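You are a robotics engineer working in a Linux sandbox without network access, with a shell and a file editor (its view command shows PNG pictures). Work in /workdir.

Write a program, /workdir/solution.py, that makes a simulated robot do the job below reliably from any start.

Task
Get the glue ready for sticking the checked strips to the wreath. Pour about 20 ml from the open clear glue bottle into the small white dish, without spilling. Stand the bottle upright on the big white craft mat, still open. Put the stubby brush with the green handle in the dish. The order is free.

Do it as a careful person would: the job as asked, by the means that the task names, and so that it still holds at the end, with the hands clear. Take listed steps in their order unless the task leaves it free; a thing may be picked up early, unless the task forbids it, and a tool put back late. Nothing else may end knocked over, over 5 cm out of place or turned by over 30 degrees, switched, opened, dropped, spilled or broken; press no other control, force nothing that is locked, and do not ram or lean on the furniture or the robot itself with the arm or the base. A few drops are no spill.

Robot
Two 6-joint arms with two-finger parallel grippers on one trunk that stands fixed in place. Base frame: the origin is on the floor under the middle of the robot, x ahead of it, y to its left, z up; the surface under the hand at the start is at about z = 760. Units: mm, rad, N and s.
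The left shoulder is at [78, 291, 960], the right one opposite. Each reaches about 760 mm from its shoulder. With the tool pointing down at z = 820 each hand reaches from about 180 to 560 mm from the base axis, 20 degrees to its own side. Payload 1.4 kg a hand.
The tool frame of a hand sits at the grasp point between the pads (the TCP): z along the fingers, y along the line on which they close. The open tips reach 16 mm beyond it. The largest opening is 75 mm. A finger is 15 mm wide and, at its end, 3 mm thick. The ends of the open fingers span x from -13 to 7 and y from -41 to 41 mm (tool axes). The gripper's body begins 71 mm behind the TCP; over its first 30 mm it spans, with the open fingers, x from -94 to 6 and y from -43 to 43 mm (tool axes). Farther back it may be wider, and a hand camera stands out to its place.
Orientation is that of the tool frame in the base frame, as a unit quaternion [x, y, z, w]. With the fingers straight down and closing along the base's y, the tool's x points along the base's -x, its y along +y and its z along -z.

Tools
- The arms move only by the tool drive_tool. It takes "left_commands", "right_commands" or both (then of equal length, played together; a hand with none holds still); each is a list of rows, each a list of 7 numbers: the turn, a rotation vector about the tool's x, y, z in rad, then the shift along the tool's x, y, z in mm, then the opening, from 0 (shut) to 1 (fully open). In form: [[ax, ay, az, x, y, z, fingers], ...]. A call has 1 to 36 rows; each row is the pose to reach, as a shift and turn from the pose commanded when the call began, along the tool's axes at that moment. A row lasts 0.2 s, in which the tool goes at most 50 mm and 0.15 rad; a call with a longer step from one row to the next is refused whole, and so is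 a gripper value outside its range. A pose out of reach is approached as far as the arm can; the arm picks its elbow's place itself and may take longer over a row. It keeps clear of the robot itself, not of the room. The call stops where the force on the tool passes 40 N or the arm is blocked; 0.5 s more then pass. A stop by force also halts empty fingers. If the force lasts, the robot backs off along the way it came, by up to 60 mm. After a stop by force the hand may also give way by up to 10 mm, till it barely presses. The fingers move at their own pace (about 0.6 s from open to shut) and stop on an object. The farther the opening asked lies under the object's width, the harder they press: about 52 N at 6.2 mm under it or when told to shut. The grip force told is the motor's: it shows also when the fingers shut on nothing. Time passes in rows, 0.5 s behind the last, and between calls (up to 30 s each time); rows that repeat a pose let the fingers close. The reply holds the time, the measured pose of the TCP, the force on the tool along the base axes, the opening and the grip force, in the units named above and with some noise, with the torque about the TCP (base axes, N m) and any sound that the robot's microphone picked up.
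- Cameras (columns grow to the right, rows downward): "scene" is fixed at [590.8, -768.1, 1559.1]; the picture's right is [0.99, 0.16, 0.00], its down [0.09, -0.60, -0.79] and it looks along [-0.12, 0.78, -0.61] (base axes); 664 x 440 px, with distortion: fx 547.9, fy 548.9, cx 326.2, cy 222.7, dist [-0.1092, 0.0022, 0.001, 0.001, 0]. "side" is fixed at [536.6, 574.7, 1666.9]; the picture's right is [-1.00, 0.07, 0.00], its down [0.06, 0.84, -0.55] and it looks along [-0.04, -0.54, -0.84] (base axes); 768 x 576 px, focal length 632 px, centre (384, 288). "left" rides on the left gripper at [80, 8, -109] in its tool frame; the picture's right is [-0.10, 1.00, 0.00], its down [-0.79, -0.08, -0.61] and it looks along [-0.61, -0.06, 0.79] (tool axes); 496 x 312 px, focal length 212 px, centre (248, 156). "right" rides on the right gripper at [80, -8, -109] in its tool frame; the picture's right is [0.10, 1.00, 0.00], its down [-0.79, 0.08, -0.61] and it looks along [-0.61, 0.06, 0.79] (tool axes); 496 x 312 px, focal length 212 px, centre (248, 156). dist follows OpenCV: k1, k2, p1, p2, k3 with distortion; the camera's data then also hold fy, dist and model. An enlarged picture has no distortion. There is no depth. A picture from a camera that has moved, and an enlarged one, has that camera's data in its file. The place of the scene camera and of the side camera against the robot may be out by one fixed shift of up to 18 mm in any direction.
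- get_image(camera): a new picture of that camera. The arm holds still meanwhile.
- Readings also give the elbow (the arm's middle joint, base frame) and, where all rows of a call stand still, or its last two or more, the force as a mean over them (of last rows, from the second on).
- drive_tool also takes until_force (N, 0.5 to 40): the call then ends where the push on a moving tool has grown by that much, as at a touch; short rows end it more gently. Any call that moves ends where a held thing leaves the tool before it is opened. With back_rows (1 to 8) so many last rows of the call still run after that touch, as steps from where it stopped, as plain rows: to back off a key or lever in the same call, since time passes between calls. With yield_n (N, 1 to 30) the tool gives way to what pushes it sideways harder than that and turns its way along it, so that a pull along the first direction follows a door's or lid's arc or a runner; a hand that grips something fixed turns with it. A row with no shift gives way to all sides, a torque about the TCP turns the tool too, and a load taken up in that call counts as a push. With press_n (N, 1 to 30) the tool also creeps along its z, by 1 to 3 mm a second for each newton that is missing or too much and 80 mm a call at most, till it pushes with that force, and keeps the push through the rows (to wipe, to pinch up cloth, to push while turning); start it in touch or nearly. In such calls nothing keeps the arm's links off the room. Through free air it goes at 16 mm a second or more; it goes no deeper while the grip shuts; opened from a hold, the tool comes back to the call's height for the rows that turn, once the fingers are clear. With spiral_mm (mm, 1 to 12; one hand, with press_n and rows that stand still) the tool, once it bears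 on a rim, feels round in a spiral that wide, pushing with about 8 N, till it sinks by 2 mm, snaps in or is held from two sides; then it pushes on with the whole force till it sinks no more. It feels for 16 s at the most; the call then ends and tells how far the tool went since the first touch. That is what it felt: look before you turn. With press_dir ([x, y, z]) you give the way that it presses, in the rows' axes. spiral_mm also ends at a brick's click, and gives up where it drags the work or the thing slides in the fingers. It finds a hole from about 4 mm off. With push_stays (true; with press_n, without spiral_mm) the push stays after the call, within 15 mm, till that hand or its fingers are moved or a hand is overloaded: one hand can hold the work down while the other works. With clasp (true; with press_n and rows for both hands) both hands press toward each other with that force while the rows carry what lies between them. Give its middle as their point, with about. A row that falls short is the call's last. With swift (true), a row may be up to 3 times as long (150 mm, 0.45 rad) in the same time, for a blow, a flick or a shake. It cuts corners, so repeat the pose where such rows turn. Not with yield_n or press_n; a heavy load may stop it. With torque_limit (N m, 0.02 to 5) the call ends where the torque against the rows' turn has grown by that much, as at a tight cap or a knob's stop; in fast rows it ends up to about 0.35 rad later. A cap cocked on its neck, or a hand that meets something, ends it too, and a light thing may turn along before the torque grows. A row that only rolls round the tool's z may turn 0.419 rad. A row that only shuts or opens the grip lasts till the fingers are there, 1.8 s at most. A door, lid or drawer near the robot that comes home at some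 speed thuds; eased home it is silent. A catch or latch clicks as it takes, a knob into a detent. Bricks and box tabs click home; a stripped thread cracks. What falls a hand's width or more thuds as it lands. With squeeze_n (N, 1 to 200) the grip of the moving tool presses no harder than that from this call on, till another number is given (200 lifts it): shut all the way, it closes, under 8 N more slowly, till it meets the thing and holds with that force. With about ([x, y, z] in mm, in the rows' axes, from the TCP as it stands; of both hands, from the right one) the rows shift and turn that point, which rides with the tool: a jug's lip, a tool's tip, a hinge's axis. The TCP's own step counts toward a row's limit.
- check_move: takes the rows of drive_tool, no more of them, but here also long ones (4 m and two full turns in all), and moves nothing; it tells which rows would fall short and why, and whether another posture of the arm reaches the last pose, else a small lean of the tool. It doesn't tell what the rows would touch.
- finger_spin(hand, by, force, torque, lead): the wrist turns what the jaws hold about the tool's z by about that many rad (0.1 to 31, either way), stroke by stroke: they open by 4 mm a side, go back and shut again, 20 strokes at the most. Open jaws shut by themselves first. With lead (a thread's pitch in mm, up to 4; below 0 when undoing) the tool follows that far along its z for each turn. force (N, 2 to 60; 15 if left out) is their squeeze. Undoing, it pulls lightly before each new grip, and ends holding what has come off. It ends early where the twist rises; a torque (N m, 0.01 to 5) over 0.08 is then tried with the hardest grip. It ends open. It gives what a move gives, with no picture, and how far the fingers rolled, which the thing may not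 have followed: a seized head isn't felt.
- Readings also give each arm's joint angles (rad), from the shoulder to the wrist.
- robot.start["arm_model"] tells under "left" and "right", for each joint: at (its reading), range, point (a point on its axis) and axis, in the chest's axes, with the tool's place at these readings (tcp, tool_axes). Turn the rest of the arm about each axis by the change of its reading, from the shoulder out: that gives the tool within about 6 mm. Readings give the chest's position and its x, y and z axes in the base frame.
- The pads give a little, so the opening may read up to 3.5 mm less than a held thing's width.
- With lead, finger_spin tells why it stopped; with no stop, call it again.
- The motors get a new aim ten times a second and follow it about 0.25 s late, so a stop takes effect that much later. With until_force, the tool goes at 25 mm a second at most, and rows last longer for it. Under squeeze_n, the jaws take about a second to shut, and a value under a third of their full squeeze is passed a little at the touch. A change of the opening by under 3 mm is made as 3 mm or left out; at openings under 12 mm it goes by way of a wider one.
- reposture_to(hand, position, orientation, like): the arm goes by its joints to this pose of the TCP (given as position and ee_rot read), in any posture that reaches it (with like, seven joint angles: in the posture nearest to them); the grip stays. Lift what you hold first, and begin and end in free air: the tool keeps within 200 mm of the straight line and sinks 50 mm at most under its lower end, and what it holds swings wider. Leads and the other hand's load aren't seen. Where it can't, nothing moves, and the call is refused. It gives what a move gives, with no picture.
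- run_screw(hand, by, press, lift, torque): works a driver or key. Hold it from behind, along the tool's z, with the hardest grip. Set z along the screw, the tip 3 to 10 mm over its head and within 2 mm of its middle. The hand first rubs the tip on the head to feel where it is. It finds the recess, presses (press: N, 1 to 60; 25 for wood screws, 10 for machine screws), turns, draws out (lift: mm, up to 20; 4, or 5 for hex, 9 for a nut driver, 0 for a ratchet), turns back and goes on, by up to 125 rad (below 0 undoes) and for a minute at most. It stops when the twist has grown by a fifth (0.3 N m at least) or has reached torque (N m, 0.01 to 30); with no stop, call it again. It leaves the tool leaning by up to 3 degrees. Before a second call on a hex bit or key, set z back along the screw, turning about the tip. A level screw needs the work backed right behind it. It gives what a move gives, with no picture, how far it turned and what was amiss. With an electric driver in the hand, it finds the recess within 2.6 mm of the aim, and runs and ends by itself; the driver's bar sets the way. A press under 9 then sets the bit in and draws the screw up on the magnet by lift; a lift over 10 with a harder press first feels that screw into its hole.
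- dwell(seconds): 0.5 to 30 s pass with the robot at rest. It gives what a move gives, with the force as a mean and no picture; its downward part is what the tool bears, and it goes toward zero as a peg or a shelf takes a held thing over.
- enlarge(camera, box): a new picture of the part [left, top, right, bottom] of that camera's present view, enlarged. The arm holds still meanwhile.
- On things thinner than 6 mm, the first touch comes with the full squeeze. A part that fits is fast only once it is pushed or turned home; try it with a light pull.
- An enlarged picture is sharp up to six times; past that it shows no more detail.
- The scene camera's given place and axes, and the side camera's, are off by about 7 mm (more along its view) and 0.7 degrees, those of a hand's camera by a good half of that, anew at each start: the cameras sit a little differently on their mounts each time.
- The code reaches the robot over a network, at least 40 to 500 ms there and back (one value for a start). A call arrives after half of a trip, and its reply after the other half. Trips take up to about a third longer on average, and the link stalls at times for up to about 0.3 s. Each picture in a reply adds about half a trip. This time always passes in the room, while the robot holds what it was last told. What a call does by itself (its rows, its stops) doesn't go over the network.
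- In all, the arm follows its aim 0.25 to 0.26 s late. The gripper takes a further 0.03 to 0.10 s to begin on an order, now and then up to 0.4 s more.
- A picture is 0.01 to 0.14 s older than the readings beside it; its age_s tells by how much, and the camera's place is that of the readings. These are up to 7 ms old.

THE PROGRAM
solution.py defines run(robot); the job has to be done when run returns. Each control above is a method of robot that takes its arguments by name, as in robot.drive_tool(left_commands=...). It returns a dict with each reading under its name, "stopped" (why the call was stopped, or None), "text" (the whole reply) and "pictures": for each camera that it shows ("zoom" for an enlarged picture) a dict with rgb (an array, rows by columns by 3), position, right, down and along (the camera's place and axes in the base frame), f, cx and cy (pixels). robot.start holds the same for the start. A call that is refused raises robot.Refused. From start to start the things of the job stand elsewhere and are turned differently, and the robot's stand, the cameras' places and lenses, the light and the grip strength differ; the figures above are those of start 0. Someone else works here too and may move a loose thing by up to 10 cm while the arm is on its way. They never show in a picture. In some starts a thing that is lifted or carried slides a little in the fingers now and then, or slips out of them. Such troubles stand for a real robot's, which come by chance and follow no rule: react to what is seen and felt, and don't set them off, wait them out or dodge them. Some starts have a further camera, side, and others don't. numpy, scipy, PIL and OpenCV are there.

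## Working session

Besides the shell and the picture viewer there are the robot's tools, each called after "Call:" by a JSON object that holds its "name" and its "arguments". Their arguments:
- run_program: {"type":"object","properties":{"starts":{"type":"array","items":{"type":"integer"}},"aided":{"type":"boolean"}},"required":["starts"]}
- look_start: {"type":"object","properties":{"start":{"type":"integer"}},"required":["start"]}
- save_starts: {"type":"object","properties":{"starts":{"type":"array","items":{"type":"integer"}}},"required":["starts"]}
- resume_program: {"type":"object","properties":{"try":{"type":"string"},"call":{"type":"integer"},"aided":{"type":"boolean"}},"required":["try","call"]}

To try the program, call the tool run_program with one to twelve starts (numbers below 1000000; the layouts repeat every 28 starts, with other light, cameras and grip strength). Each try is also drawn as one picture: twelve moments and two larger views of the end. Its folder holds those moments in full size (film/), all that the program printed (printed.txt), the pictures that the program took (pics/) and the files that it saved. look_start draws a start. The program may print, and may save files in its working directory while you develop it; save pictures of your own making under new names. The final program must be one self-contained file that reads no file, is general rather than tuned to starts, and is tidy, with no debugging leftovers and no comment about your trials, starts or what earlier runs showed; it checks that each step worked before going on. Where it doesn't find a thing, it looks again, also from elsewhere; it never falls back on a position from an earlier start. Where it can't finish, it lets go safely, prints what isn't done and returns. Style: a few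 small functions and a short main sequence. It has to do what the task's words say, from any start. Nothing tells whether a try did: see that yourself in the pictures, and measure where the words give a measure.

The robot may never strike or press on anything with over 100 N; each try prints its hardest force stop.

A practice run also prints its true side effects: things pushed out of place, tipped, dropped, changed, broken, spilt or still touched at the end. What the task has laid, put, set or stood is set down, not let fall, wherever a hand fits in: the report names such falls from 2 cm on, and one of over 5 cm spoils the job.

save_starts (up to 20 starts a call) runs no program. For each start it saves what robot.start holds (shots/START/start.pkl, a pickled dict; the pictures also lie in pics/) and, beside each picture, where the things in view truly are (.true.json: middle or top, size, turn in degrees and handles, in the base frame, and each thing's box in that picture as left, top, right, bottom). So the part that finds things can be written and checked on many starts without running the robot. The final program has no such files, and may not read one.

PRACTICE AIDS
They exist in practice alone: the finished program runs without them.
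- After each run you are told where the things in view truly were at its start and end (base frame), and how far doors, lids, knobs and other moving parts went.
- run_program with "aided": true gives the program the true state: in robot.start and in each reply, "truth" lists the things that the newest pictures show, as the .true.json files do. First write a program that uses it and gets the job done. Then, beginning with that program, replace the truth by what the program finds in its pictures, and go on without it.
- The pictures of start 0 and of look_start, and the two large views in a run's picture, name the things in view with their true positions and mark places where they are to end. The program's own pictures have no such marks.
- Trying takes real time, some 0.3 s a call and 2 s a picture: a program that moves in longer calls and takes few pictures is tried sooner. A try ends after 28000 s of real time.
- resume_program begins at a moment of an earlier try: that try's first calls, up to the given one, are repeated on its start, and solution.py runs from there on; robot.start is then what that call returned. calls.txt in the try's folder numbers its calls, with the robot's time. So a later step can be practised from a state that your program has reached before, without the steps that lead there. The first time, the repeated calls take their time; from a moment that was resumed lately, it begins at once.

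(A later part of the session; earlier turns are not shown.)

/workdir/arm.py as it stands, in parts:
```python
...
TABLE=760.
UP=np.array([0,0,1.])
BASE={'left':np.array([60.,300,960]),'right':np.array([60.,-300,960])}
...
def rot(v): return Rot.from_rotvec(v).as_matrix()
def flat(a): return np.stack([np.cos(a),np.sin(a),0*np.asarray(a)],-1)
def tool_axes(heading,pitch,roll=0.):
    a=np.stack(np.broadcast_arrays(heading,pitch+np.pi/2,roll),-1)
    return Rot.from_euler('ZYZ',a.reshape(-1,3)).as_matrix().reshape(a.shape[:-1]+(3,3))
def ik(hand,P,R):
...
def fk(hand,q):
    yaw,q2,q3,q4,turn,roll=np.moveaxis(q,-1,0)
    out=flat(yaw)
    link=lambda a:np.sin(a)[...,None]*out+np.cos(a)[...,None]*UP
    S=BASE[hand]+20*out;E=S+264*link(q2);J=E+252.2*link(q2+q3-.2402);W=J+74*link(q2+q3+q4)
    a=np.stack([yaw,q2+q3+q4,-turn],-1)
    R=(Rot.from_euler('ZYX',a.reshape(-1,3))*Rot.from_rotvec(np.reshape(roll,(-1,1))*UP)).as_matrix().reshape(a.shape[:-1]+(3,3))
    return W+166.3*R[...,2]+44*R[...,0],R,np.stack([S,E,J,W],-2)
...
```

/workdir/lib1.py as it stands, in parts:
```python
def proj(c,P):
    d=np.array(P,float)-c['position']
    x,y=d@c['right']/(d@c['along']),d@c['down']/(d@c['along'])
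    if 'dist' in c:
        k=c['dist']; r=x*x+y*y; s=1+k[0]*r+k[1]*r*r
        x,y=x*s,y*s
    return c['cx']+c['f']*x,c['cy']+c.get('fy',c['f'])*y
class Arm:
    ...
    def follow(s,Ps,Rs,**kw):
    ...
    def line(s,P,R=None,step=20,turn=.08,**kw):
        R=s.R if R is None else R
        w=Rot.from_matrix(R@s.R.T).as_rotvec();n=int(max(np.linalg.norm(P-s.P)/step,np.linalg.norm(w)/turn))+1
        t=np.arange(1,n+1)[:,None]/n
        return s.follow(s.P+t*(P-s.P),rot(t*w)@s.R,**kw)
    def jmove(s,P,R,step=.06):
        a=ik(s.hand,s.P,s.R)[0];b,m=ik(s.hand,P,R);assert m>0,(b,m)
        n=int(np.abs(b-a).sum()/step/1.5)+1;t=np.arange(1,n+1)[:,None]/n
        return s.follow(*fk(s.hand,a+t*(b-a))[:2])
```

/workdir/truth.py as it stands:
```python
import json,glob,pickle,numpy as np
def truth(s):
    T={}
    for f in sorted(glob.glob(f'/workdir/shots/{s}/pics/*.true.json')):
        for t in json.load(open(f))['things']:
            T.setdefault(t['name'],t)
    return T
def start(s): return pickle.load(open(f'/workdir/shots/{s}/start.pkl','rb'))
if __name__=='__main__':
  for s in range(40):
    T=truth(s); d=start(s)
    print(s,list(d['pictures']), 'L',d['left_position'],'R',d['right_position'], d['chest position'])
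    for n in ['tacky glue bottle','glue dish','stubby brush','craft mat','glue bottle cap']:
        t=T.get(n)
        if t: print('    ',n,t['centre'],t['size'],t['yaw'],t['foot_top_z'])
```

View /workdir/v/a.png

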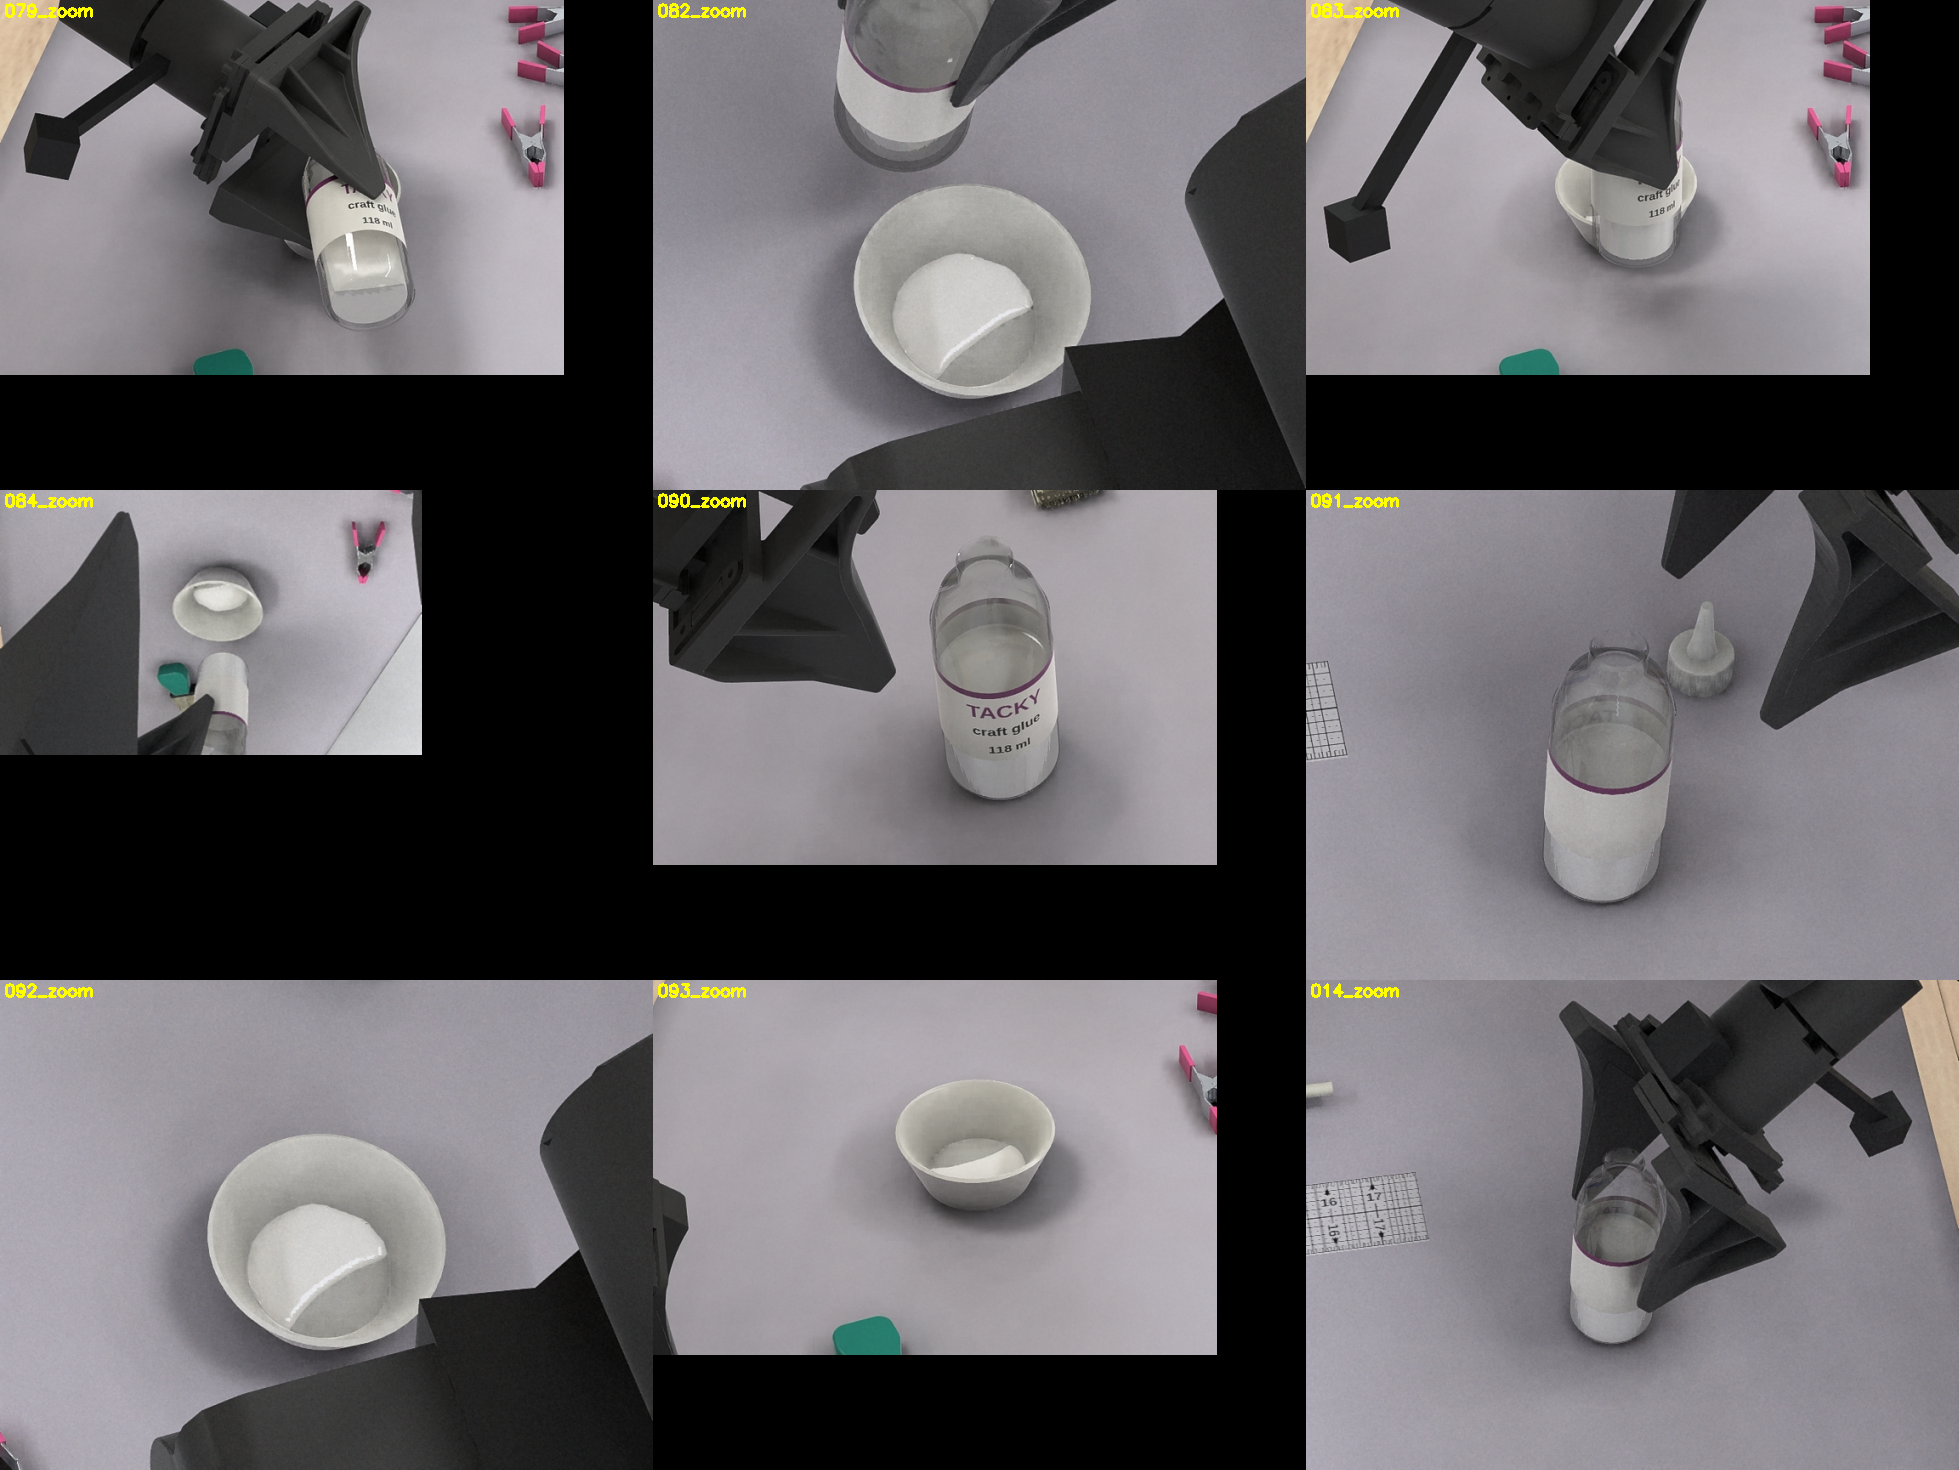

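View /workdir/v/b.png

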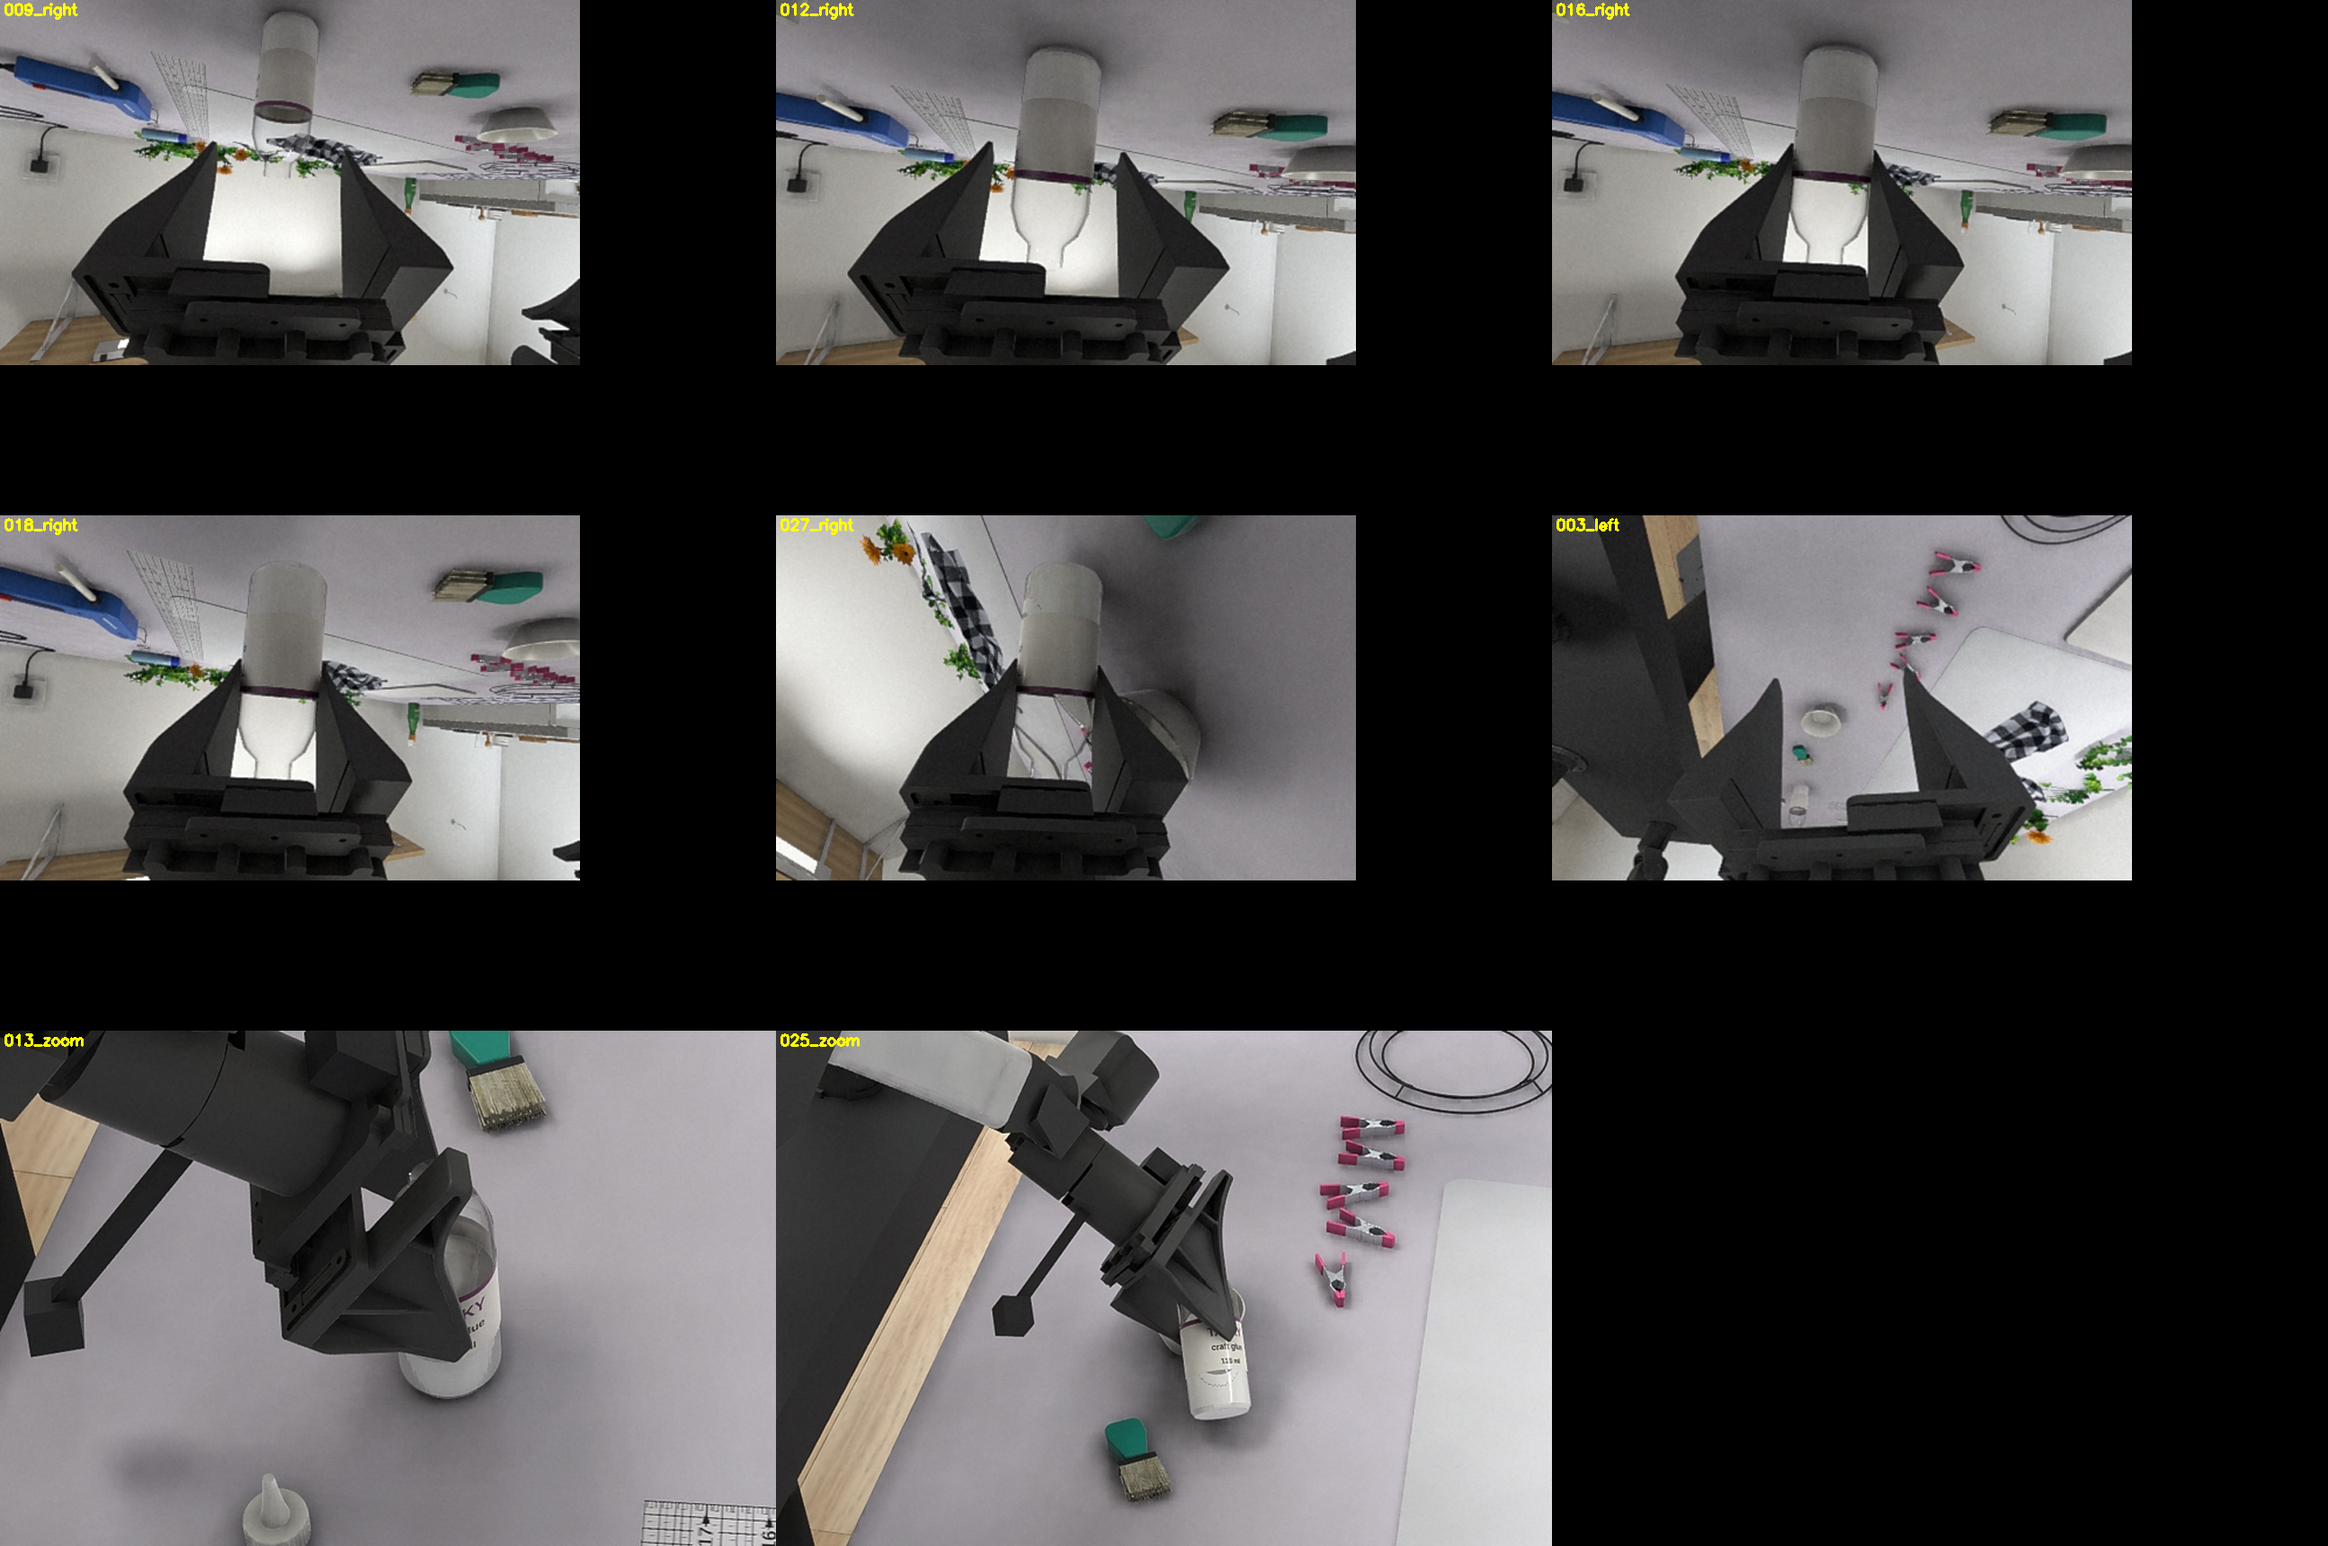

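```bash
cd /workdir; cat > survey.py <<'E'
from arm import *
from truth import *
np.set_printoptions(precision=2,suppress=True,linewidth=170)
def hand_balls(w):
    f=np.array([[-3,3,10,7],[-5,8,-12,13],[-8,13,-45,17],[-35,10,-40,16],[-65,9,-52,13],[-90,9,-52,12]],float)+[0,w,0,0]
    f=np.r_[f,[[-15,26,-80,22],[-72,26,-80,22]]]
    return np.r_[f,f*[1,-1,1,1],[[-44,0,-115,34],[-44,0,-160,34],[25,0,-113,12],[55,0,-113,12],[88,0,-118,24]]]
def balls(hand,q,held):
    P,R,J=fk(hand,q)
    C=P[...,None,:]+np.einsum('...ij,kj->...ki',R,held[:,:3])
    E,K,W=J[...,1,:],J[...,2,:],J[...,3,:]
    n=np.cross(flat(q[...,0]+np.pi/2),(K-W)/74)
    A=np.stack([W+58*n,K,.7*K+.3*E,.35*K+.65*E,E],-2)
    return np.concatenate([C,A],-2),np.r_[held[:,3],40,42,34,34,45]
def clear(hand,q,held,things):
    C,r=balls(hand,q,held)
    d=np.abs(C-[80,0,863])-[120,410,30]
    bar=np.linalg.norm(np.maximum(d,0),axis=-1)+np.minimum(d.max(-1),0)
    g=np.minimum(bar,C[...,2]-TABLE)
    g=np.minimum(g,np.hypot(*np.moveaxis(C[...,:2]-BASE[hand][:2],-1,0))-50+1000*(np.arange(len(r))>=len(r)-3))
    for x,y,rad,h in things:
        a=np.hypot(C[...,0]-x,C[...,1]-y)-rad;b=C[...,2]-TABLE-h
        g=np.minimum(g,np.hypot(np.maximum(a,0),np.maximum(b,0))+np.minimum(np.maximum(a,b),0))
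    return (g-r).min(-1)
H=np.radians(np.arange(0,360,10))
def rng(ok):
    return ''.join('#' if o else '.' for o in ok)
if __name__=='__main__':
  for s in range(28):
    T=truth(s);B=np.array(T['tacky glue bottle']['centre']);D=np.array(T['glue dish']['centre']);U=np.array(T['stubby brush']['centre']);M=T['craft mat']
    a=np.radians(M['yaw']+90);m=np.array(M['centre']);ex,ey=flat(a),flat(a+np.pi/2)
    cap=m+ex*(350-783)+ey*(-332)
    th=[(*cap[:2],13,38),(*U[:2],35,14)]
    spots=[m-165*ex+y*ey for y in(-180,-90,0,90,180,260)]
    for hand in BASE:
      for pp in(50,):
        p=np.radians(pp);h=62
        R=tool_axes(H,p,np.pi);G=np.r_[B[:2],TABLE+h]+0*flat(H)
        ok=np.ones(36,bool)
        for back in(0,50):
            q,mg=ik(hand,G-back*R[...,2],R);ok&=(mg>.08)&(clear(hand,q,hand_balls(37.5),th+[(*D[:2],38,29)])>12)
        q,mg=ik(hand,G+[0,0,60],R);ok&=mg>.05
        b=R[0].T@UP
        held=np.r_[hand_balls(22.5),[[*(b*k),23] for k in(-40,-10,15)],[[*(b*45),12]]]
        ok2=np.ones(36,bool)
        for t,lz in((55,75),(75,62),(95,52)):
            R2=tool_axes(H,p+np.radians(t),np.pi);Q=R2@b
            P=np.r_[D[:2],TABLE+lz+8]-Q*(116-h)
            q,mg=ik(hand,P,R2);ok2&=(mg>.08)&(clear(hand,q,held,th+[(*D[:2],38,29)])>6)
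        n=0
        for S in spots:
            G=np.r_[S[:2],TABLE+h]+0*flat(H);o=np.ones(36,bool)
            for off in(0*G,-50*R[...,2],0*G+[0,0,50]):
                q,mg=ik(hand,G+off,R);o&=(mg>.08)&(clear(hand,q,hand_balls(37.5),[])>12)
            n+=o.any()
        print(s,hand[0],pp,B[:2],D[:2],'\t',rng(ok),rng(ok2),n,'OK' if ok.any() and ok2.any() and n else '')
E
python3 survey.py
```

```text
0 l 50 [ 399. -186.] [399. 126.] 	 .................................... .................................... 3 
0 r 50 [ 399. -186.] [399. 126.] 	 ...........##...............#####... .................................... 1 
1 l 50 [ 358. -175.] [473. -27.] 	 ........................#........... .................................... 3 
1 r 50 [ 358. -175.] [473. -27.] 	 .........#...#..............#####... .................................... 1 
2 l 50 [369. -86.] [350. 129.] 	 ...#...................###.......... .................................... 4 
2 r 50 [369. -86.] [350. 129.] 	 .........#####................####.. .................................... 2 
3 l 50 [730. -48.] [438.  -5.] 	 .................................... .................................... 3 
3 r 50 [730. -48.] [438.  -5.] 	 .................................... .................................... 0 
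4 l 50 [ 358. -217.] [425.   6.] 	 ........................#........... .................................... 4 
4 r 50 [ 358. -217.] [425.   6.] 	 ..........####............#######... .................................... 2 
5 l 50 [ 371. -169.] [288. 101.] 	 ........................#........... .................................... 5 
5 r 50 [ 371. -169.] [288. 101.] 	 .........#####..............######.. .................................... 1 
6 l 50 [361. -59.] [392.  84.] 	 .................................... .................................... 3 
6 r 50 [361. -59.] [392.  84.] 	 ..........####.................##... .................................... 1 
7 l 50 [ 296. -213.] [325.  53.] 	 .......................#............ .................................... 4 
7 r 50 [ 296. -213.] [325.  53.] 	 .........#....##.........####....... .................................... 3 
8 l 50 [ 323. -273.] [417.  22.] 	 .................................... .................................... 4 
8 r 50 [ 323. -273.] [417.  22.] 	 .........#####..........######...... .................................... 3 
9 l 50 [429. 190.] [211. 163.] 	 ....#####................#####...... .................................... 6 
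9 r 50 [429. 190.] [211. 163.] 	 .................................... .................................... 0 
10 l 50 [ 431. -223.] [ 412. -104.] 	 .................................... .................................... 4 
10 r 50 [ 431. -223.] [ 412. -104.] 	 .......#####........................ .................................... 3 
11 l 50 [ 400. -322.] [422.  25.] 	 .................................... .................................... 4 
11 r 50 [ 400. -322.] [422.  25.] 	 .....######..............######..... .................................... 3 
12 l 50 [ 411. -243.] [344.  83.] 	 .................................... .................................... 3 
12 r 50 [ 411. -243.] [344.  83.] 	 .......#####...............#####.... .................................... 1 
13 l 50 [ 400. -291.] [314. 115.] 	 .................................... .................................... 4 
13 r 50 [ 400. -291.] [314. 115.] 	 ......######..............######.... .................................... 2 
14 l 50 [ 456. -138.] [351.  66.] 	 .................................... .................................... 4 
14 r 50 [ 456. -138.] [351.  66.] 	 ........####.................####... .................................... 0 
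15 l 50 [ 417. -203.] [382. 127.] 	 .................................... .................................... 3 
15 r 50 [ 417. -203.] [382. 127.] 	 ..........##................#####... .................................... 1 
16 l 50 [ 323. -224.] [465.   8.] 	 .................................... .................................... 4 
16 r 50 [ 323. -224.] [465.   8.] 	 .......########...........####...... .................................... 2 
17 l 50 [391. -60.] [297.  69.] 	 .###...................###.......... .................................... 5 
17 r 50 [391. -60.] [297.  69.] 	 .........#####................##.... .................................... 1 
18 l 50 [ 149. -473.] [ 348. -180.] 	 .................................... .................................... 0 
18 r 50 [ 149. -473.] [ 348. -180.] 	 ...########..###.................... .................................... 5 
19 l 50 [642. -16.] [513.  41.] 	 .................................... .................................... 3 
19 r 50 [642. -16.] [513.  41.] 	 .................................... .................................... 0 
20 l 50 [ 386. -240.] [378. -46.] 	 .................................... .................................... 4 
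20 r 50 [ 386. -240.] [378. -46.] 	 .......######.............#######... .................................... 2 
21 l 50 [ 146. -470.] [ 378. -195.] 	 .................................... .................................... 0 
21 r 50 [ 146. -470.] [ 378. -195.] 	 ...#############.................... .................................... 5 
22 l 50 [640. -29.] [487. -63.] 	 .................................... .................................... 3 
22 r 50 [640. -29.] [487. -63.] 	 .................................... .................................... 0 
23 l 50 [ 395. -262.] [422.  32.] 	 .................................... .................................... 4 
23 r 50 [ 395. -262.] [422.  32.] 	 ........####..............######.... .................................... 3 
24 l 50 [387. 185.] [223. 222.] 	 ...######...............######...... .................................... 6 
24 r 50 [387. 185.] [223. 222.] 	 .................................... .................................... 0 
25 l 50 [ 283. -106.] [371.  67.] 	 ......................###........... .................................... 5 
25 r 50 [ 283. -106.] [371.  67.] 	 .........##...##.................... .................................... 1 
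26 l 50 [306. -24.] [348. 143.] 	 .....................#####.......... .................................... 6 
26 r 50 [306. -24.] [348. 143.] 	 ..........######.................... .................................... 2 
27 l 50 [377. 274.] [240. 203.] 	 .......####..............######..... .................................... 6 
27 r 50 [377. 274.] [240. 203.] 	 .................................... .................................... 0 
```

```bash
cd /workdir; cat > survey2.py <<'E'
from survey import *
import sys
H=np.radians(np.arange(0,360,5))
def run(s,hand,pp,h,roll,alphas):
    T=truth(s);B=np.array(T['tacky glue bottle']['centre']);D=np.array(T['glue dish']['centre']);U=np.array(T['stubby brush']['centre']);M=T['craft mat']
    a=np.radians(M['yaw']+90);m=np.array(M['centre']);ex,ey=flat(a),flat(a+np.pi/2)
    cap=m+ex*(350-783)+ey*(-332)
    th=[(*cap[:2],13,38),(*U[:2],35,14),(*D[:2],38,29)]
    spots=[m-170*ex+y*ey for y in(-220,-180,-90,0,90,180,260)]
    p=np.radians(pp)
    R=tool_axes(H,p,roll);G=np.r_[B[:2],TABLE+h]+0*flat(H)
    ok=np.ones(len(H),bool)
    for back in(0,50):
        q,mg=ik(hand,G-back*R[...,2],R);ok&=(mg>.08)&(clear(hand,q,hand_balls(37.5),th)>12)
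    q,mg=ik(hand,G+[0,0,60],R);ok&=mg>.05
    b=R[0].T@UP
    held=np.r_[hand_balls(22.5),[[*(b*(k-h)),23] for k in(18,45,80)],[[*(b*(106-h)),12]]]
    best=(0,0,0)
    for lip in (50,60,70,80,90):
      n2=0
      for al in alphas:
        ok2=np.ones(len(H),bool)
        for t,lz in((55,lip+40),(75,lip+10),(95,lip)):
            R2=rot(np.radians(t)*flat(H+np.radians(al)+np.pi/2))@R;Q=R2@b
            P=np.r_[D[:2],TABLE+lz+10]-Q*(116-h)
            q,mg=ik(hand,P,R2);ok2&=(mg>.08)&(clear(hand,q,held,th)>8)
        n2+=ok2.sum()
      if n2>2: break
    n=0
    for S in spots:
        G=np.r_[S[:2],TABLE+h]+0*flat(H);o=np.ones(len(H),bool)
        for off in(0*G,-50*R[...,2],0*G+[0,0,50]):
            q,mg=ik(hand,G+off,R);o&=(mg>.08)&(clear(hand,q,hand_balls(37.5),[])>12)
        n+=o.sum()
    return f'{pp}:{ok.sum():2d}/{n2:3d}@{lip}/{n:3d}'+('*' if ok.any() and n2 and n else ' ')
for s in range(28):
    for hand in BASE:
        print(f'{s:2d}',hand[0],'B',*[run(s,hand,p,h,np.pi,(-30,0,30)) for p,h in((42,66),(50,62),(60,60))],'A',*[run(s,hand,p,h,0,(-40,-20,0,20,40)) for p,h in((24,68),(32,58),(40,50))])
E
python3 survey2.py
```

```text
 0 l B 42: 1/108@50/ 14* 50: 2/107@50/ 15* 60: 0/103@50/ 12  A 24: 0/ 34@50/  0  32:10/ 26@50/133* 40:17/ 23@60/119*
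 0 r B 42:11/ 25@50/  6* 50:14/ 29@50/  6* 60:23/ 38@50/  3* A 24: 0/ 47@60/  0  32:14/ 16@60/ 95* 40:21/ 14@70/ 86*
 1 l B 42: 2/ 28@50/ 14* 50: 2/ 34@50/ 15* 60: 2/ 70@50/ 12* A 24: 0/ 52@60/  0  32: 9/ 18@60/133* 40:13/ 16@70/119*
 1 r B 42: 8/ 46@50/  6* 50:14/ 71@50/  6* 60:26/ 87@50/  3* A 24: 0/ 12@50/  0  32: 6/ 12@50/ 95* 40:12/ 12@60/ 86*
 2 l B 42: 5/113@50/ 30* 50: 7/107@50/ 36* 60:13/103@50/ 37* A 24: 0/ 43@50/  0  32:16/ 38@50/174* 40:18/ 28@60/158*
 2 r B 42: 9/ 28@50/ 19* 50:18/ 36@50/ 20* 60:24/ 79@50/ 20* A 24: 0/ 40@60/  0  32:11/ 21@60/127* 40:17/  8@60/119*
 3 l B 42: 0/ 54@50/ 37  50: 0/ 82@50/ 40  60: 0/ 90@50/ 46  A 24: 0/ 14@50/  0  32: 0/ 13@50/134  40: 0/ 12@60/125 
 3 r B 42: 0/ 58@50/  0  50: 0/ 83@50/  0  60: 0/ 91@50/  0  A 24: 0/ 14@50/  0  32: 0/ 13@50/  0  40: 0/ 14@60/  0 
 4 l B 42: 1/ 71@50/ 30* 50: 1/ 88@50/ 36* 60: 0/ 96@50/ 37  A 24: 0/ 16@50/  0  32:15/ 15@50/174* 40:14/ 14@60/158*
 4 r B 42:14/ 64@50/ 19* 50:21/ 85@50/ 20* 60:34/ 95@50/ 20* A 24: 0/ 14@50/  0  32:10/ 14@50/127* 40:13/ 12@60/119*
 5 l B 42: 2/ 25@50/ 40* 50: 3/ 22@50/ 41* 60: 4/ 22@50/ 43* A 24: 0/ 20@50/  0  32:11/ 23@50/192* 40:16/ 17@60/182*
 5 r B 42:14/ 17@50/ 16* 50:22/ 21@50/ 15* 60:30/  9@50/ 14* A 24: 0/  3@50/  0  32:11/  3@50/109* 40:16/  9@80/ 99*
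 6 l B 42: 0/102@50/ 14  50: 0/106@50/ 15  60:11/102@50/ 12* A 24: 0/ 30@50/  0  32: 6/ 24@50/133* 40: 8/ 22@60/119*
 6 r B 42: 9/ 38@50/  6* 50:13/ 48@50/  6* 60:21/ 83@50/  3* A 24: 0/  6@50/  0  32:11/ 10@50/ 95* 40:15/ 10@60/ 86*
 7 l B 42: 2/ 81@50/ 28* 50: 2/102@50/ 29* 60: 2/ 94@50/ 29* A 24: 0/ 39@50/  0  32: 8/ 26@50/147* 40:12/ 23@60/138*
 7 r B 42: 1/ 60@50/ 25* 50:13/ 86@50/ 28* 60:36/ 91@50/ 27* A 24: 0/ 19@50/  0  32: 0/ 19@50/146  40: 1/ 17@60/136*
 8 l B 42: 0/ 86@50/ 42  50: 0/ 91@50/ 46  60: 0/100@50/ 49  A 24: 0/ 18@50/  0  32: 5/ 16@50/181* 40: 9/ 16@60/168*
 8 r B 42:10/ 58@50/ 40* 50:22/ 83@50/ 43* 60:38/ 90@50/ 47* A 24: 0/ 14@50/  0  32: 3/ 13@50/168* 40: 6/ 14@60/167*
 9 l B 42:18/  0@90/141  50:20/  0@90/168  60:23/  0@90/224  A 24: 0/  0@90/  0  32:27/  0@90/110  40:34/  0@90/134 
 9 r B 42: 0/  0@90/  0  50: 0/  0@90/  0  60: 0/  0@90/  0  A 24: 0/  0@90/  0  32:16/  0@90/ 19  40:20/  0@90/  0 
10 l B 42: 0/ 28@50/ 42  50: 0/ 32@50/ 46  60: 0/ 46@50/ 49  A 24: 0/ 49@60/  0  32: 9/ 18@60/181* 40: 8/ 15@70/168*
10 r B 42: 9/100@50/ 40* 50:10/107@50/ 43* 60:24/102@50/ 47* A 24: 0/ 28@50/  0  32:28/ 24@50/168* 40:31/ 20@60/167*
11 l B 42: 0/ 84@50/ 28  50: 0/ 90@50/ 29  60: 0/100@50/ 29  A 24: 0/ 18@50/  0  32: 0/ 16@50/147  40: 0/ 16@60/138 
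11 r B 42:19/ 53@50/ 25* 50:24/ 82@50/ 28* 60:29/ 90@50/ 27* A 24: 0/ 14@50/  0  32:19/ 13@50/146* 40:22/ 13@60/136*
12 l B 42: 0/109@50/ 14  50: 0/107@50/ 15  60: 0/104@50/ 12  A 24: 0/ 44@50/  0  32:12/ 30@50/133* 40:12/ 26@60/119*
12 r B 42:15/ 55@50/  6* 50:22/ 80@50/  6* 60:26/ 93@50/  3* A 24: 0/ 15@50/  0  32:18/ 15@50/ 95* 40:25/ 14@60/ 86*
13 l B 42: 0/ 66@50/ 30  50: 0/ 74@50/ 36  60: 0/ 52@50/ 37  A 24: 0/ 30@50/  0  32:13/ 32@50/174* 40: 0/ 26@60/158 
13 r B 42:19/ 14@50/ 19* 50:24/ 46@50/ 20* 60:29/ 46@50/ 20* A 24: 0/ 11@50/  0  32:19/ 11@50/127* 40:22/ 11@60/119*
14 l B 42: 1/ 96@50/ 17* 50: 0/ 92@50/ 17  60: 0/ 87@50/ 14  A 24: 0/ 37@50/  0  32:20/ 28@50/158* 40:24/ 24@60/136*
14 r B 42: 7/ 69@50/  3* 50:16/ 88@50/  2* 60:18/ 74@50/  0  A 24: 0/ 16@50/  0  32:20/ 15@50/ 84* 40:28/ 14@60/ 66*
15 l B 42: 0/112@50/ 14  50: 0/108@50/ 15  60: 0/104@50/ 12  A 24: 0/ 44@50/  0  32:19/ 29@50/133* 40:19/ 25@60/119*
15 r B 42:12/ 27@50/  6* 50:15/ 33@50/  6* 60:22/ 53@50/  3* A 24: 0/ 46@60/  0  32:19/ 18@60/ 95* 40:28/ 15@70/ 86*
16 l B 42: 1/ 44@50/ 30* 50: 1/ 62@50/ 36* 60: 0/ 85@50/ 37  A 24: 0/ 10@50/  0  32: 7/ 12@50/174* 40:12/ 10@60/158*
16 r B 42:20/ 35@50/ 19* 50:25/ 49@50/ 20* 60:30/ 81@50/ 20* A 24: 0/  6@50/  0  32: 4/ 10@50/127* 40: 6/ 10@60/119*
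17 l B 42: 5/ 40@50/ 40* 50:12/ 40@50/ 41* 60:14/ 33@50/ 43* A 24: 0/ 24@50/  0  32:10/ 25@50/192* 40:12/ 16@60/182*
17 r B 42:11/ 27@50/ 16* 50:13/ 34@50/ 15* 60:21/ 34@50/ 14* A 24: 0/ 12@50/  0  32:10/ 10@50/109* 40:18/  5@60/ 99*
18 l B 42: 0/ 18@50/  0  50: 0/ 26@50/  0  60: 0/ 33@50/  0  A 24: 0/ 29@60/  0  32: 0/ 14@60/  0  40: 0/ 12@70/  0 
18 r B 42: 8/114@50/ 88* 50:22/111@50/102* 60:27/102@50/117* A 24: 0/ 44@50/  0  32: 0/ 44@50/194  40: 0/ 34@60/210 
19 l B 42: 0/ 30@50/ 37  50: 0/ 35@50/ 40  60: 0/ 77@50/ 46  A 24: 0/ 51@60/  0  32: 5/ 20@60/134* 40: 1/  4@60/125*
19 r B 42: 0/ 20@50/  0  50: 0/ 24@50/  0  60: 0/ 32@50/  0  A 24: 0/ 37@60/  0  32:14/ 12@60/  0  40:13/ 11@70/  0 
20 l B 42: 0/ 56@50/ 30  50: 0/ 71@50/ 36  60: 0/ 73@50/ 37  A 24: 0/ 16@50/  0  32: 8/ 14@50/174* 40: 9/ 14@60/158*
20 r B 42:10/ 99@50/ 19* 50:24/106@50/ 20* 60:32/ 71@50/ 20* A 24: 0/ 21@50/  0  32:15/ 19@50/127* 40:18/ 20@60/119*
21 l B 42: 0/ 16@50/  0  50: 0/ 18@50/  0  60: 0/ 24@50/  0  A 24: 0/ 17@60/  0  32: 0/ 20@70/  0  40: 0/ 18@80/  0 
21 r B 42: 8/113@50/ 88* 50:25/110@50/102* 60:25/103@50/117* A 24: 0/ 44@50/  0  32: 0/ 38@50/194  40: 0/ 29@60/210 
22 l B 42: 0/ 22@50/ 37  50: 0/ 26@50/ 40  60: 0/ 33@50/ 46  A 24: 0/ 40@60/  0  32:11/ 14@60/134* 40: 9/ 11@70/125*
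22 r B 42: 0/ 53@50/  0  50: 0/ 80@50/  0  60: 0/ 89@50/  0  A 24: 0/ 13@50/  0  32: 5/ 13@50/  0  40: 7/ 12@60/  0 
23 l B 42: 0/ 86@50/ 28  50: 0/ 94@50/ 29  60: 0/ 87@50/ 29  A 24: 0/ 19@50/  0  32:14/ 17@50/147* 40:12/ 16@60/138*
23 r B 42:16/ 48@50/ 25* 50:20/ 80@50/ 28* 60:27/ 79@50/ 27* A 24: 0/ 12@50/  0  32:13/ 12@50/146* 40:17/ 12@60/136*
24 l B 42:21/  0@90/141  50:24/  0@90/168  60:29/  0@90/224  A 24: 0/  0@90/  0  32:16/  0@90/110  40:18/  0@90/134 
24 r B 42: 1/  0@90/  0  50: 2/  0@90/  0  60: 1/  0@90/  0  A 24: 0/  0@90/  0  32:15/  0@90/ 19  40:16/  0@90/  0 
25 l B 42: 6/ 93@50/ 40* 50: 6/ 94@50/ 41* 60: 7/ 91@50/ 43* A 24: 0/ 32@50/  0  32: 4/ 25@50/192* 40: 8/ 22@60/182*
25 r B 42: 2/ 55@50/ 16* 50: 8/ 82@50/ 15* 60:17/ 76@50/ 14* A 24: 0/ 12@50/  0  32: 0/ 12@50/109  40: 1/ 12@60/ 99*
26 l B 42: 7/114@50/ 54* 50: 9/109@50/ 63* 60:10/103@50/ 68* A 24: 0/ 43@50/  0  32: 4/ 44@50/210* 40: 6/ 30@60/215*
26 r B 42:10/ 23@50/ 26* 50:11/ 34@50/ 28* 60:13/ 68@50/ 30* A 24: 0/ 37@60/  0  32:12/ 18@60/132* 40:13/ 16@70/126*
27 l B 42:16/  2@90/125* 50:21/  1@90/147* 60:34/  0@90/176  A 24: 0/  0@90/  0  32:10/  0@90/177  40:15/  0@90/195 
27 r B 42: 0/  0@90/  0  50: 0/  0@90/  0  60: 0/  0@90/  0  A 24: 0/  0@90/  0  32:10/  0@90/  0  40: 9/  0@90/  0 
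```

```bash
cd /workdir; cat > exp2.py <<'E'
def run(robot):
    np.set_printoptions(precision=2,suppress=True)
    T={t['name']:t for t in robot.start['truth']}
    B=np.array(T['tacky glue bottle']['centre']);D=np.array(T['glue dish']['centre'])
    A=Arm(robot,'right');L=Arm(robot,'left');L.jmove(np.array([230,500,1020.]),tool_axes(np.radians(50),np.radians(85)))
    cams=dict(robot.start['pictures'])
    def zoom(cam,P,h=40):
        c=cams[cam];u,v=proj(c,P);H,W=c['rgb'].shape[:2]
        return robot.enlarge(camera=cam,box=[int(u-h*W/H),int(v-h),int(u+h*W/H),int(v+h)])
    def tr(r): return [(t['centre'],t['tilt']) for t in r['truth'] if 'bottle'==t['name'][-6:]]
    def look(h=None):
        r=robot.get_image(camera='right');cams['right']=r['pictures']['right'];return r
    zoom('scene',B,37);zoom('side',B,48);zoom('scene',D,37);zoom('side',D,48)
    head=np.radians(100);p=np.radians(48);R=tool_axes(head,p,np.pi);h=62
    G=np.r_[B[:2],TABLE+h]
    A.line(A.P+[60,0,30]);A.jmove(G-100*flat(head)+[0,0,130],tool_axes(head,np.radians(40),np.pi));look()
    A.line(G-100*flat(head)+[0,0,60]);look();zoom('right',B,70)
    A.line(G-70*R[:,2],R);print(A.mP,A.P);look();zoom('right',B,70)
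    A.line(G,step=8);print(A.mP,A.P);look();zoom('scene',B,60);zoom('side',B,70)
    A.grip=0;r=A.line(G,squeeze_n=25);print(r['right_gripper_width'],tr(look()));zoom('right',B,70)
    A.line(G+[0,0,70],step=10);print(A.mP,A.P,tr(look()))
    b=R.T@UP
    best=None
    for psi in np.radians(np.arange(90,271,10)):
        m=min(ik('right',np.r_[D[:2],830]-50*(tool_axes(psi,p+t,np.pi)@b),tool_axes(psi,p+t,np.pi))[1] for t in(.7,1.2,1.7))
        print(np.degrees(psi),m)
    psi=np.radians(140);d=flat(psi)
    def pose(t):
        Q=tool_axes(psi,p+np.radians(t),np.pi);lipz=np.interp(t,[0,40,60,80,100],[945,885,850,822,812])
        L=np.r_[D[:2],lipz+9]-d*np.interp(t,[0,40,60],[45,20,3])
        return L-Q@b*(116-h),Q
    A.jmove(*pose(30));look()
    Ps,Rs=zip(*[pose(t) for t in np.arange(30,60.1,2.5)]);A.follow(Ps,Rs);look()
    zoom('scene',D+[0,0,40],70);zoom('side',D+[0,0,40],90)
    box=[149,0,347,124]
    for t in [70,76,79,82,84,86,86,86,86,88,88,88,88,90,90,90,90,90,90]:
        r=A.line(*pose(t),turn=.03)
        z=robot.enlarge(camera='right',box=[124,0,372,156])
        print(t,r['time'],np.degrees(np.arccos((A.mR@b)[2])).round(2),A.mP-A.P,r['right_ft_force'],tr(z))
        if t in(86,90) and r['time']: zoom('side',D,48)
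    look()
    Ps,Rs=zip(*[pose(t) for t in np.arange(90,59,-4)]);A.follow(Ps,Rs)
    robot.enlarge(camera='right',box=[124,0,372,156]);zoom('side',D,48)
    robot.dwell(seconds=8);robot.enlarge(camera='right',box=[124,0,372,156]);zoom('side',D,48)
    Ps,Rs=zip(*[pose(t) for t in np.arange(60,29,-4)]);A.follow(Ps,Rs);look();zoom('right',D,60)
    A.jmove(G+[0,0,70],R);A.line(G,step=5);A.grip=1;A.line(G);A.line(G-70*R[:,2],step=10);look()
    zoom('scene',B,37);zoom('side',B,48);zoom('side',D,48);zoom('scene',D,37)
E
(sed '/^if __name__/,$d' arm.py; cat lib1.py exp2.py) > solution.py; python3 - <<'E'
from arm import *
p=np.radians(48);head=np.radians(100);R=tool_axes(head,p,np.pi);b=R.T@UP;G=np.array([386,-240,822.]);D=np.array([378,-46,0])
print(ik('right',G-100*flat(head)+[0,0,130],tool_axes(head,np.radians(40),np.pi)),ik('right',G-100*flat(head)+[0,0,60],tool_axes(head,np.radians(40),np.pi)),ik('right',G,R),ik('right',G+[0,0,70],R),sep='\n')
for psi in np.radians(np.arange(90,271,10)):
    print(round(np.degrees(psi)),[ik('right',np.r_[D[:2],840]-50*(tool_axes(psi,p+t,np.pi)@b),tool_axes(psi,p+t,np.pi))[1].round(2) for t in(.5,.7,1.2,1.7)])
E
```

```text
(array([-0.47778526,  0.82593916,  1.20007799,  1.74185415,  0.65449569,
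        0.69953254]), np.float64(-0.20585415139902308))
(array([-0.47778526,  0.92409112,  1.31165761,  1.53212258,  0.65449569,
        0.69953254]), np.float64(0.0038774210996723735))
(array([-0.22892732,  0.73970327,  1.80615508,  0.93552501,  0.6628994 ,
        1.04939729]), np.float64(0.6004749872581321))
(array([-0.22892732,  0.58427972,  1.74206017,  1.15504347,  0.6628994 ,
        1.04939729]), np.float64(0.3809565255098466))
90 [np.float64(0.04), np.float64(-0.01), np.float64(-0.22), np.float64(-0.56)]
100 [np.float64(0.24), np.float64(0.18), np.float64(-0.03), np.float64(-0.41)]
110 [np.float64(0.42), np.float64(0.36), np.float64(0.16), np.float64(-0.23)]
120 [np.float64(0.6), np.float64(0.54), np.float64(0.35), np.float64(-0.01)]
130 [np.float64(0.65), np.float64(0.68), np.float64(0.55), np.float64(0.26)]
140 [np.float64(0.56), np.float64(0.64), np.float64(0.74), np.float64(0.57)]
150 [np.float64(0.46), np.float64(0.59), np.float64(0.86), np.float64(0.6)]
160 [np.float64(0.37), np.float64(0.55), np.float64(0.95), np.float64(0.68)]
170 [np.float64(0.28), np.float64(0.51), np.float64(1.02), np.float64(0.79)]
180 [np.float64(0.2), np.float64(0.47), np.float64(1.08), np.float64(0.89)]
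190 [np.float64(0.12), np.float64(0.44), np.float64(1.13), np.float64(0.84)]
200 [np.float64(0.05), np.float64(0.42), np.float64(1.16), np.float64(0.8)]
210 [np.float64(-0.01), np.float64(0.4), np.float64(1.18), np.float64(0.78)]
220 [np.float64(-0.03), np.float64(0.4), np.float64(1.19), np.float64(0.77)]
230 [np.float64(0.0), np.float64(0.41), np.float64(1.18), np.float64(0.78)]
240 [np.float64(0.06), np.float64(0.42), np.float64(1.16), np.float64(0.81)]
250 [np.float64(0.14), np.float64(0.45), np.float64(1.12), np.float64(0.85)]
260 [np.float64(0.22), np.float64(0.48), np.float64(1.07), np.float64(0.88)]
270 [np.float64(0.31), np.float64(0.52), np.float64(1.0), np.float64(0.75)]
```

```bash
cd /workdir; sed -i 's/A.jmove(G-100\*flat(head)+\[0,0,130\],tool_axes(head,np.radians(40),np.pi));look()/A.jmove(G-60*flat(head)+[0,0,110],R);look()/; s/A.line(G-100\*flat(head)+\[0,0,60\]);look()/A.line(G-100*flat(head)+[0,0,60],tool_axes(head,np.radians(43),np.pi));look()/' exp2.py; (sed '/^if __name__/,$d' arm.py; cat lib1.py exp2.py) > solution.py; python3 - <<'E'
from arm import *
p=np.radians(48);head=np.radians(100);R=tool_axes(head,p,np.pi);G=np.array([386,-240,822.])
print(ik('right',G-60*flat(head)+[0,0,110],R),ik('right',G-100*flat(head)+[0,0,60],tool_axes(head,np.radians(43),np.pi)))
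E
```

```text
(array([-0.37166925,  0.64742563,  1.4755157 ,  1.45613574,  0.60866706,
        0.88517618]), np.float64(0.07986426131520608)) (array([-0.4700355 ,  0.88370859,  1.34369881,  1.4865688 ,  0.62440454,
        0.73684025]), np.float64(0.049431200396395036))
```

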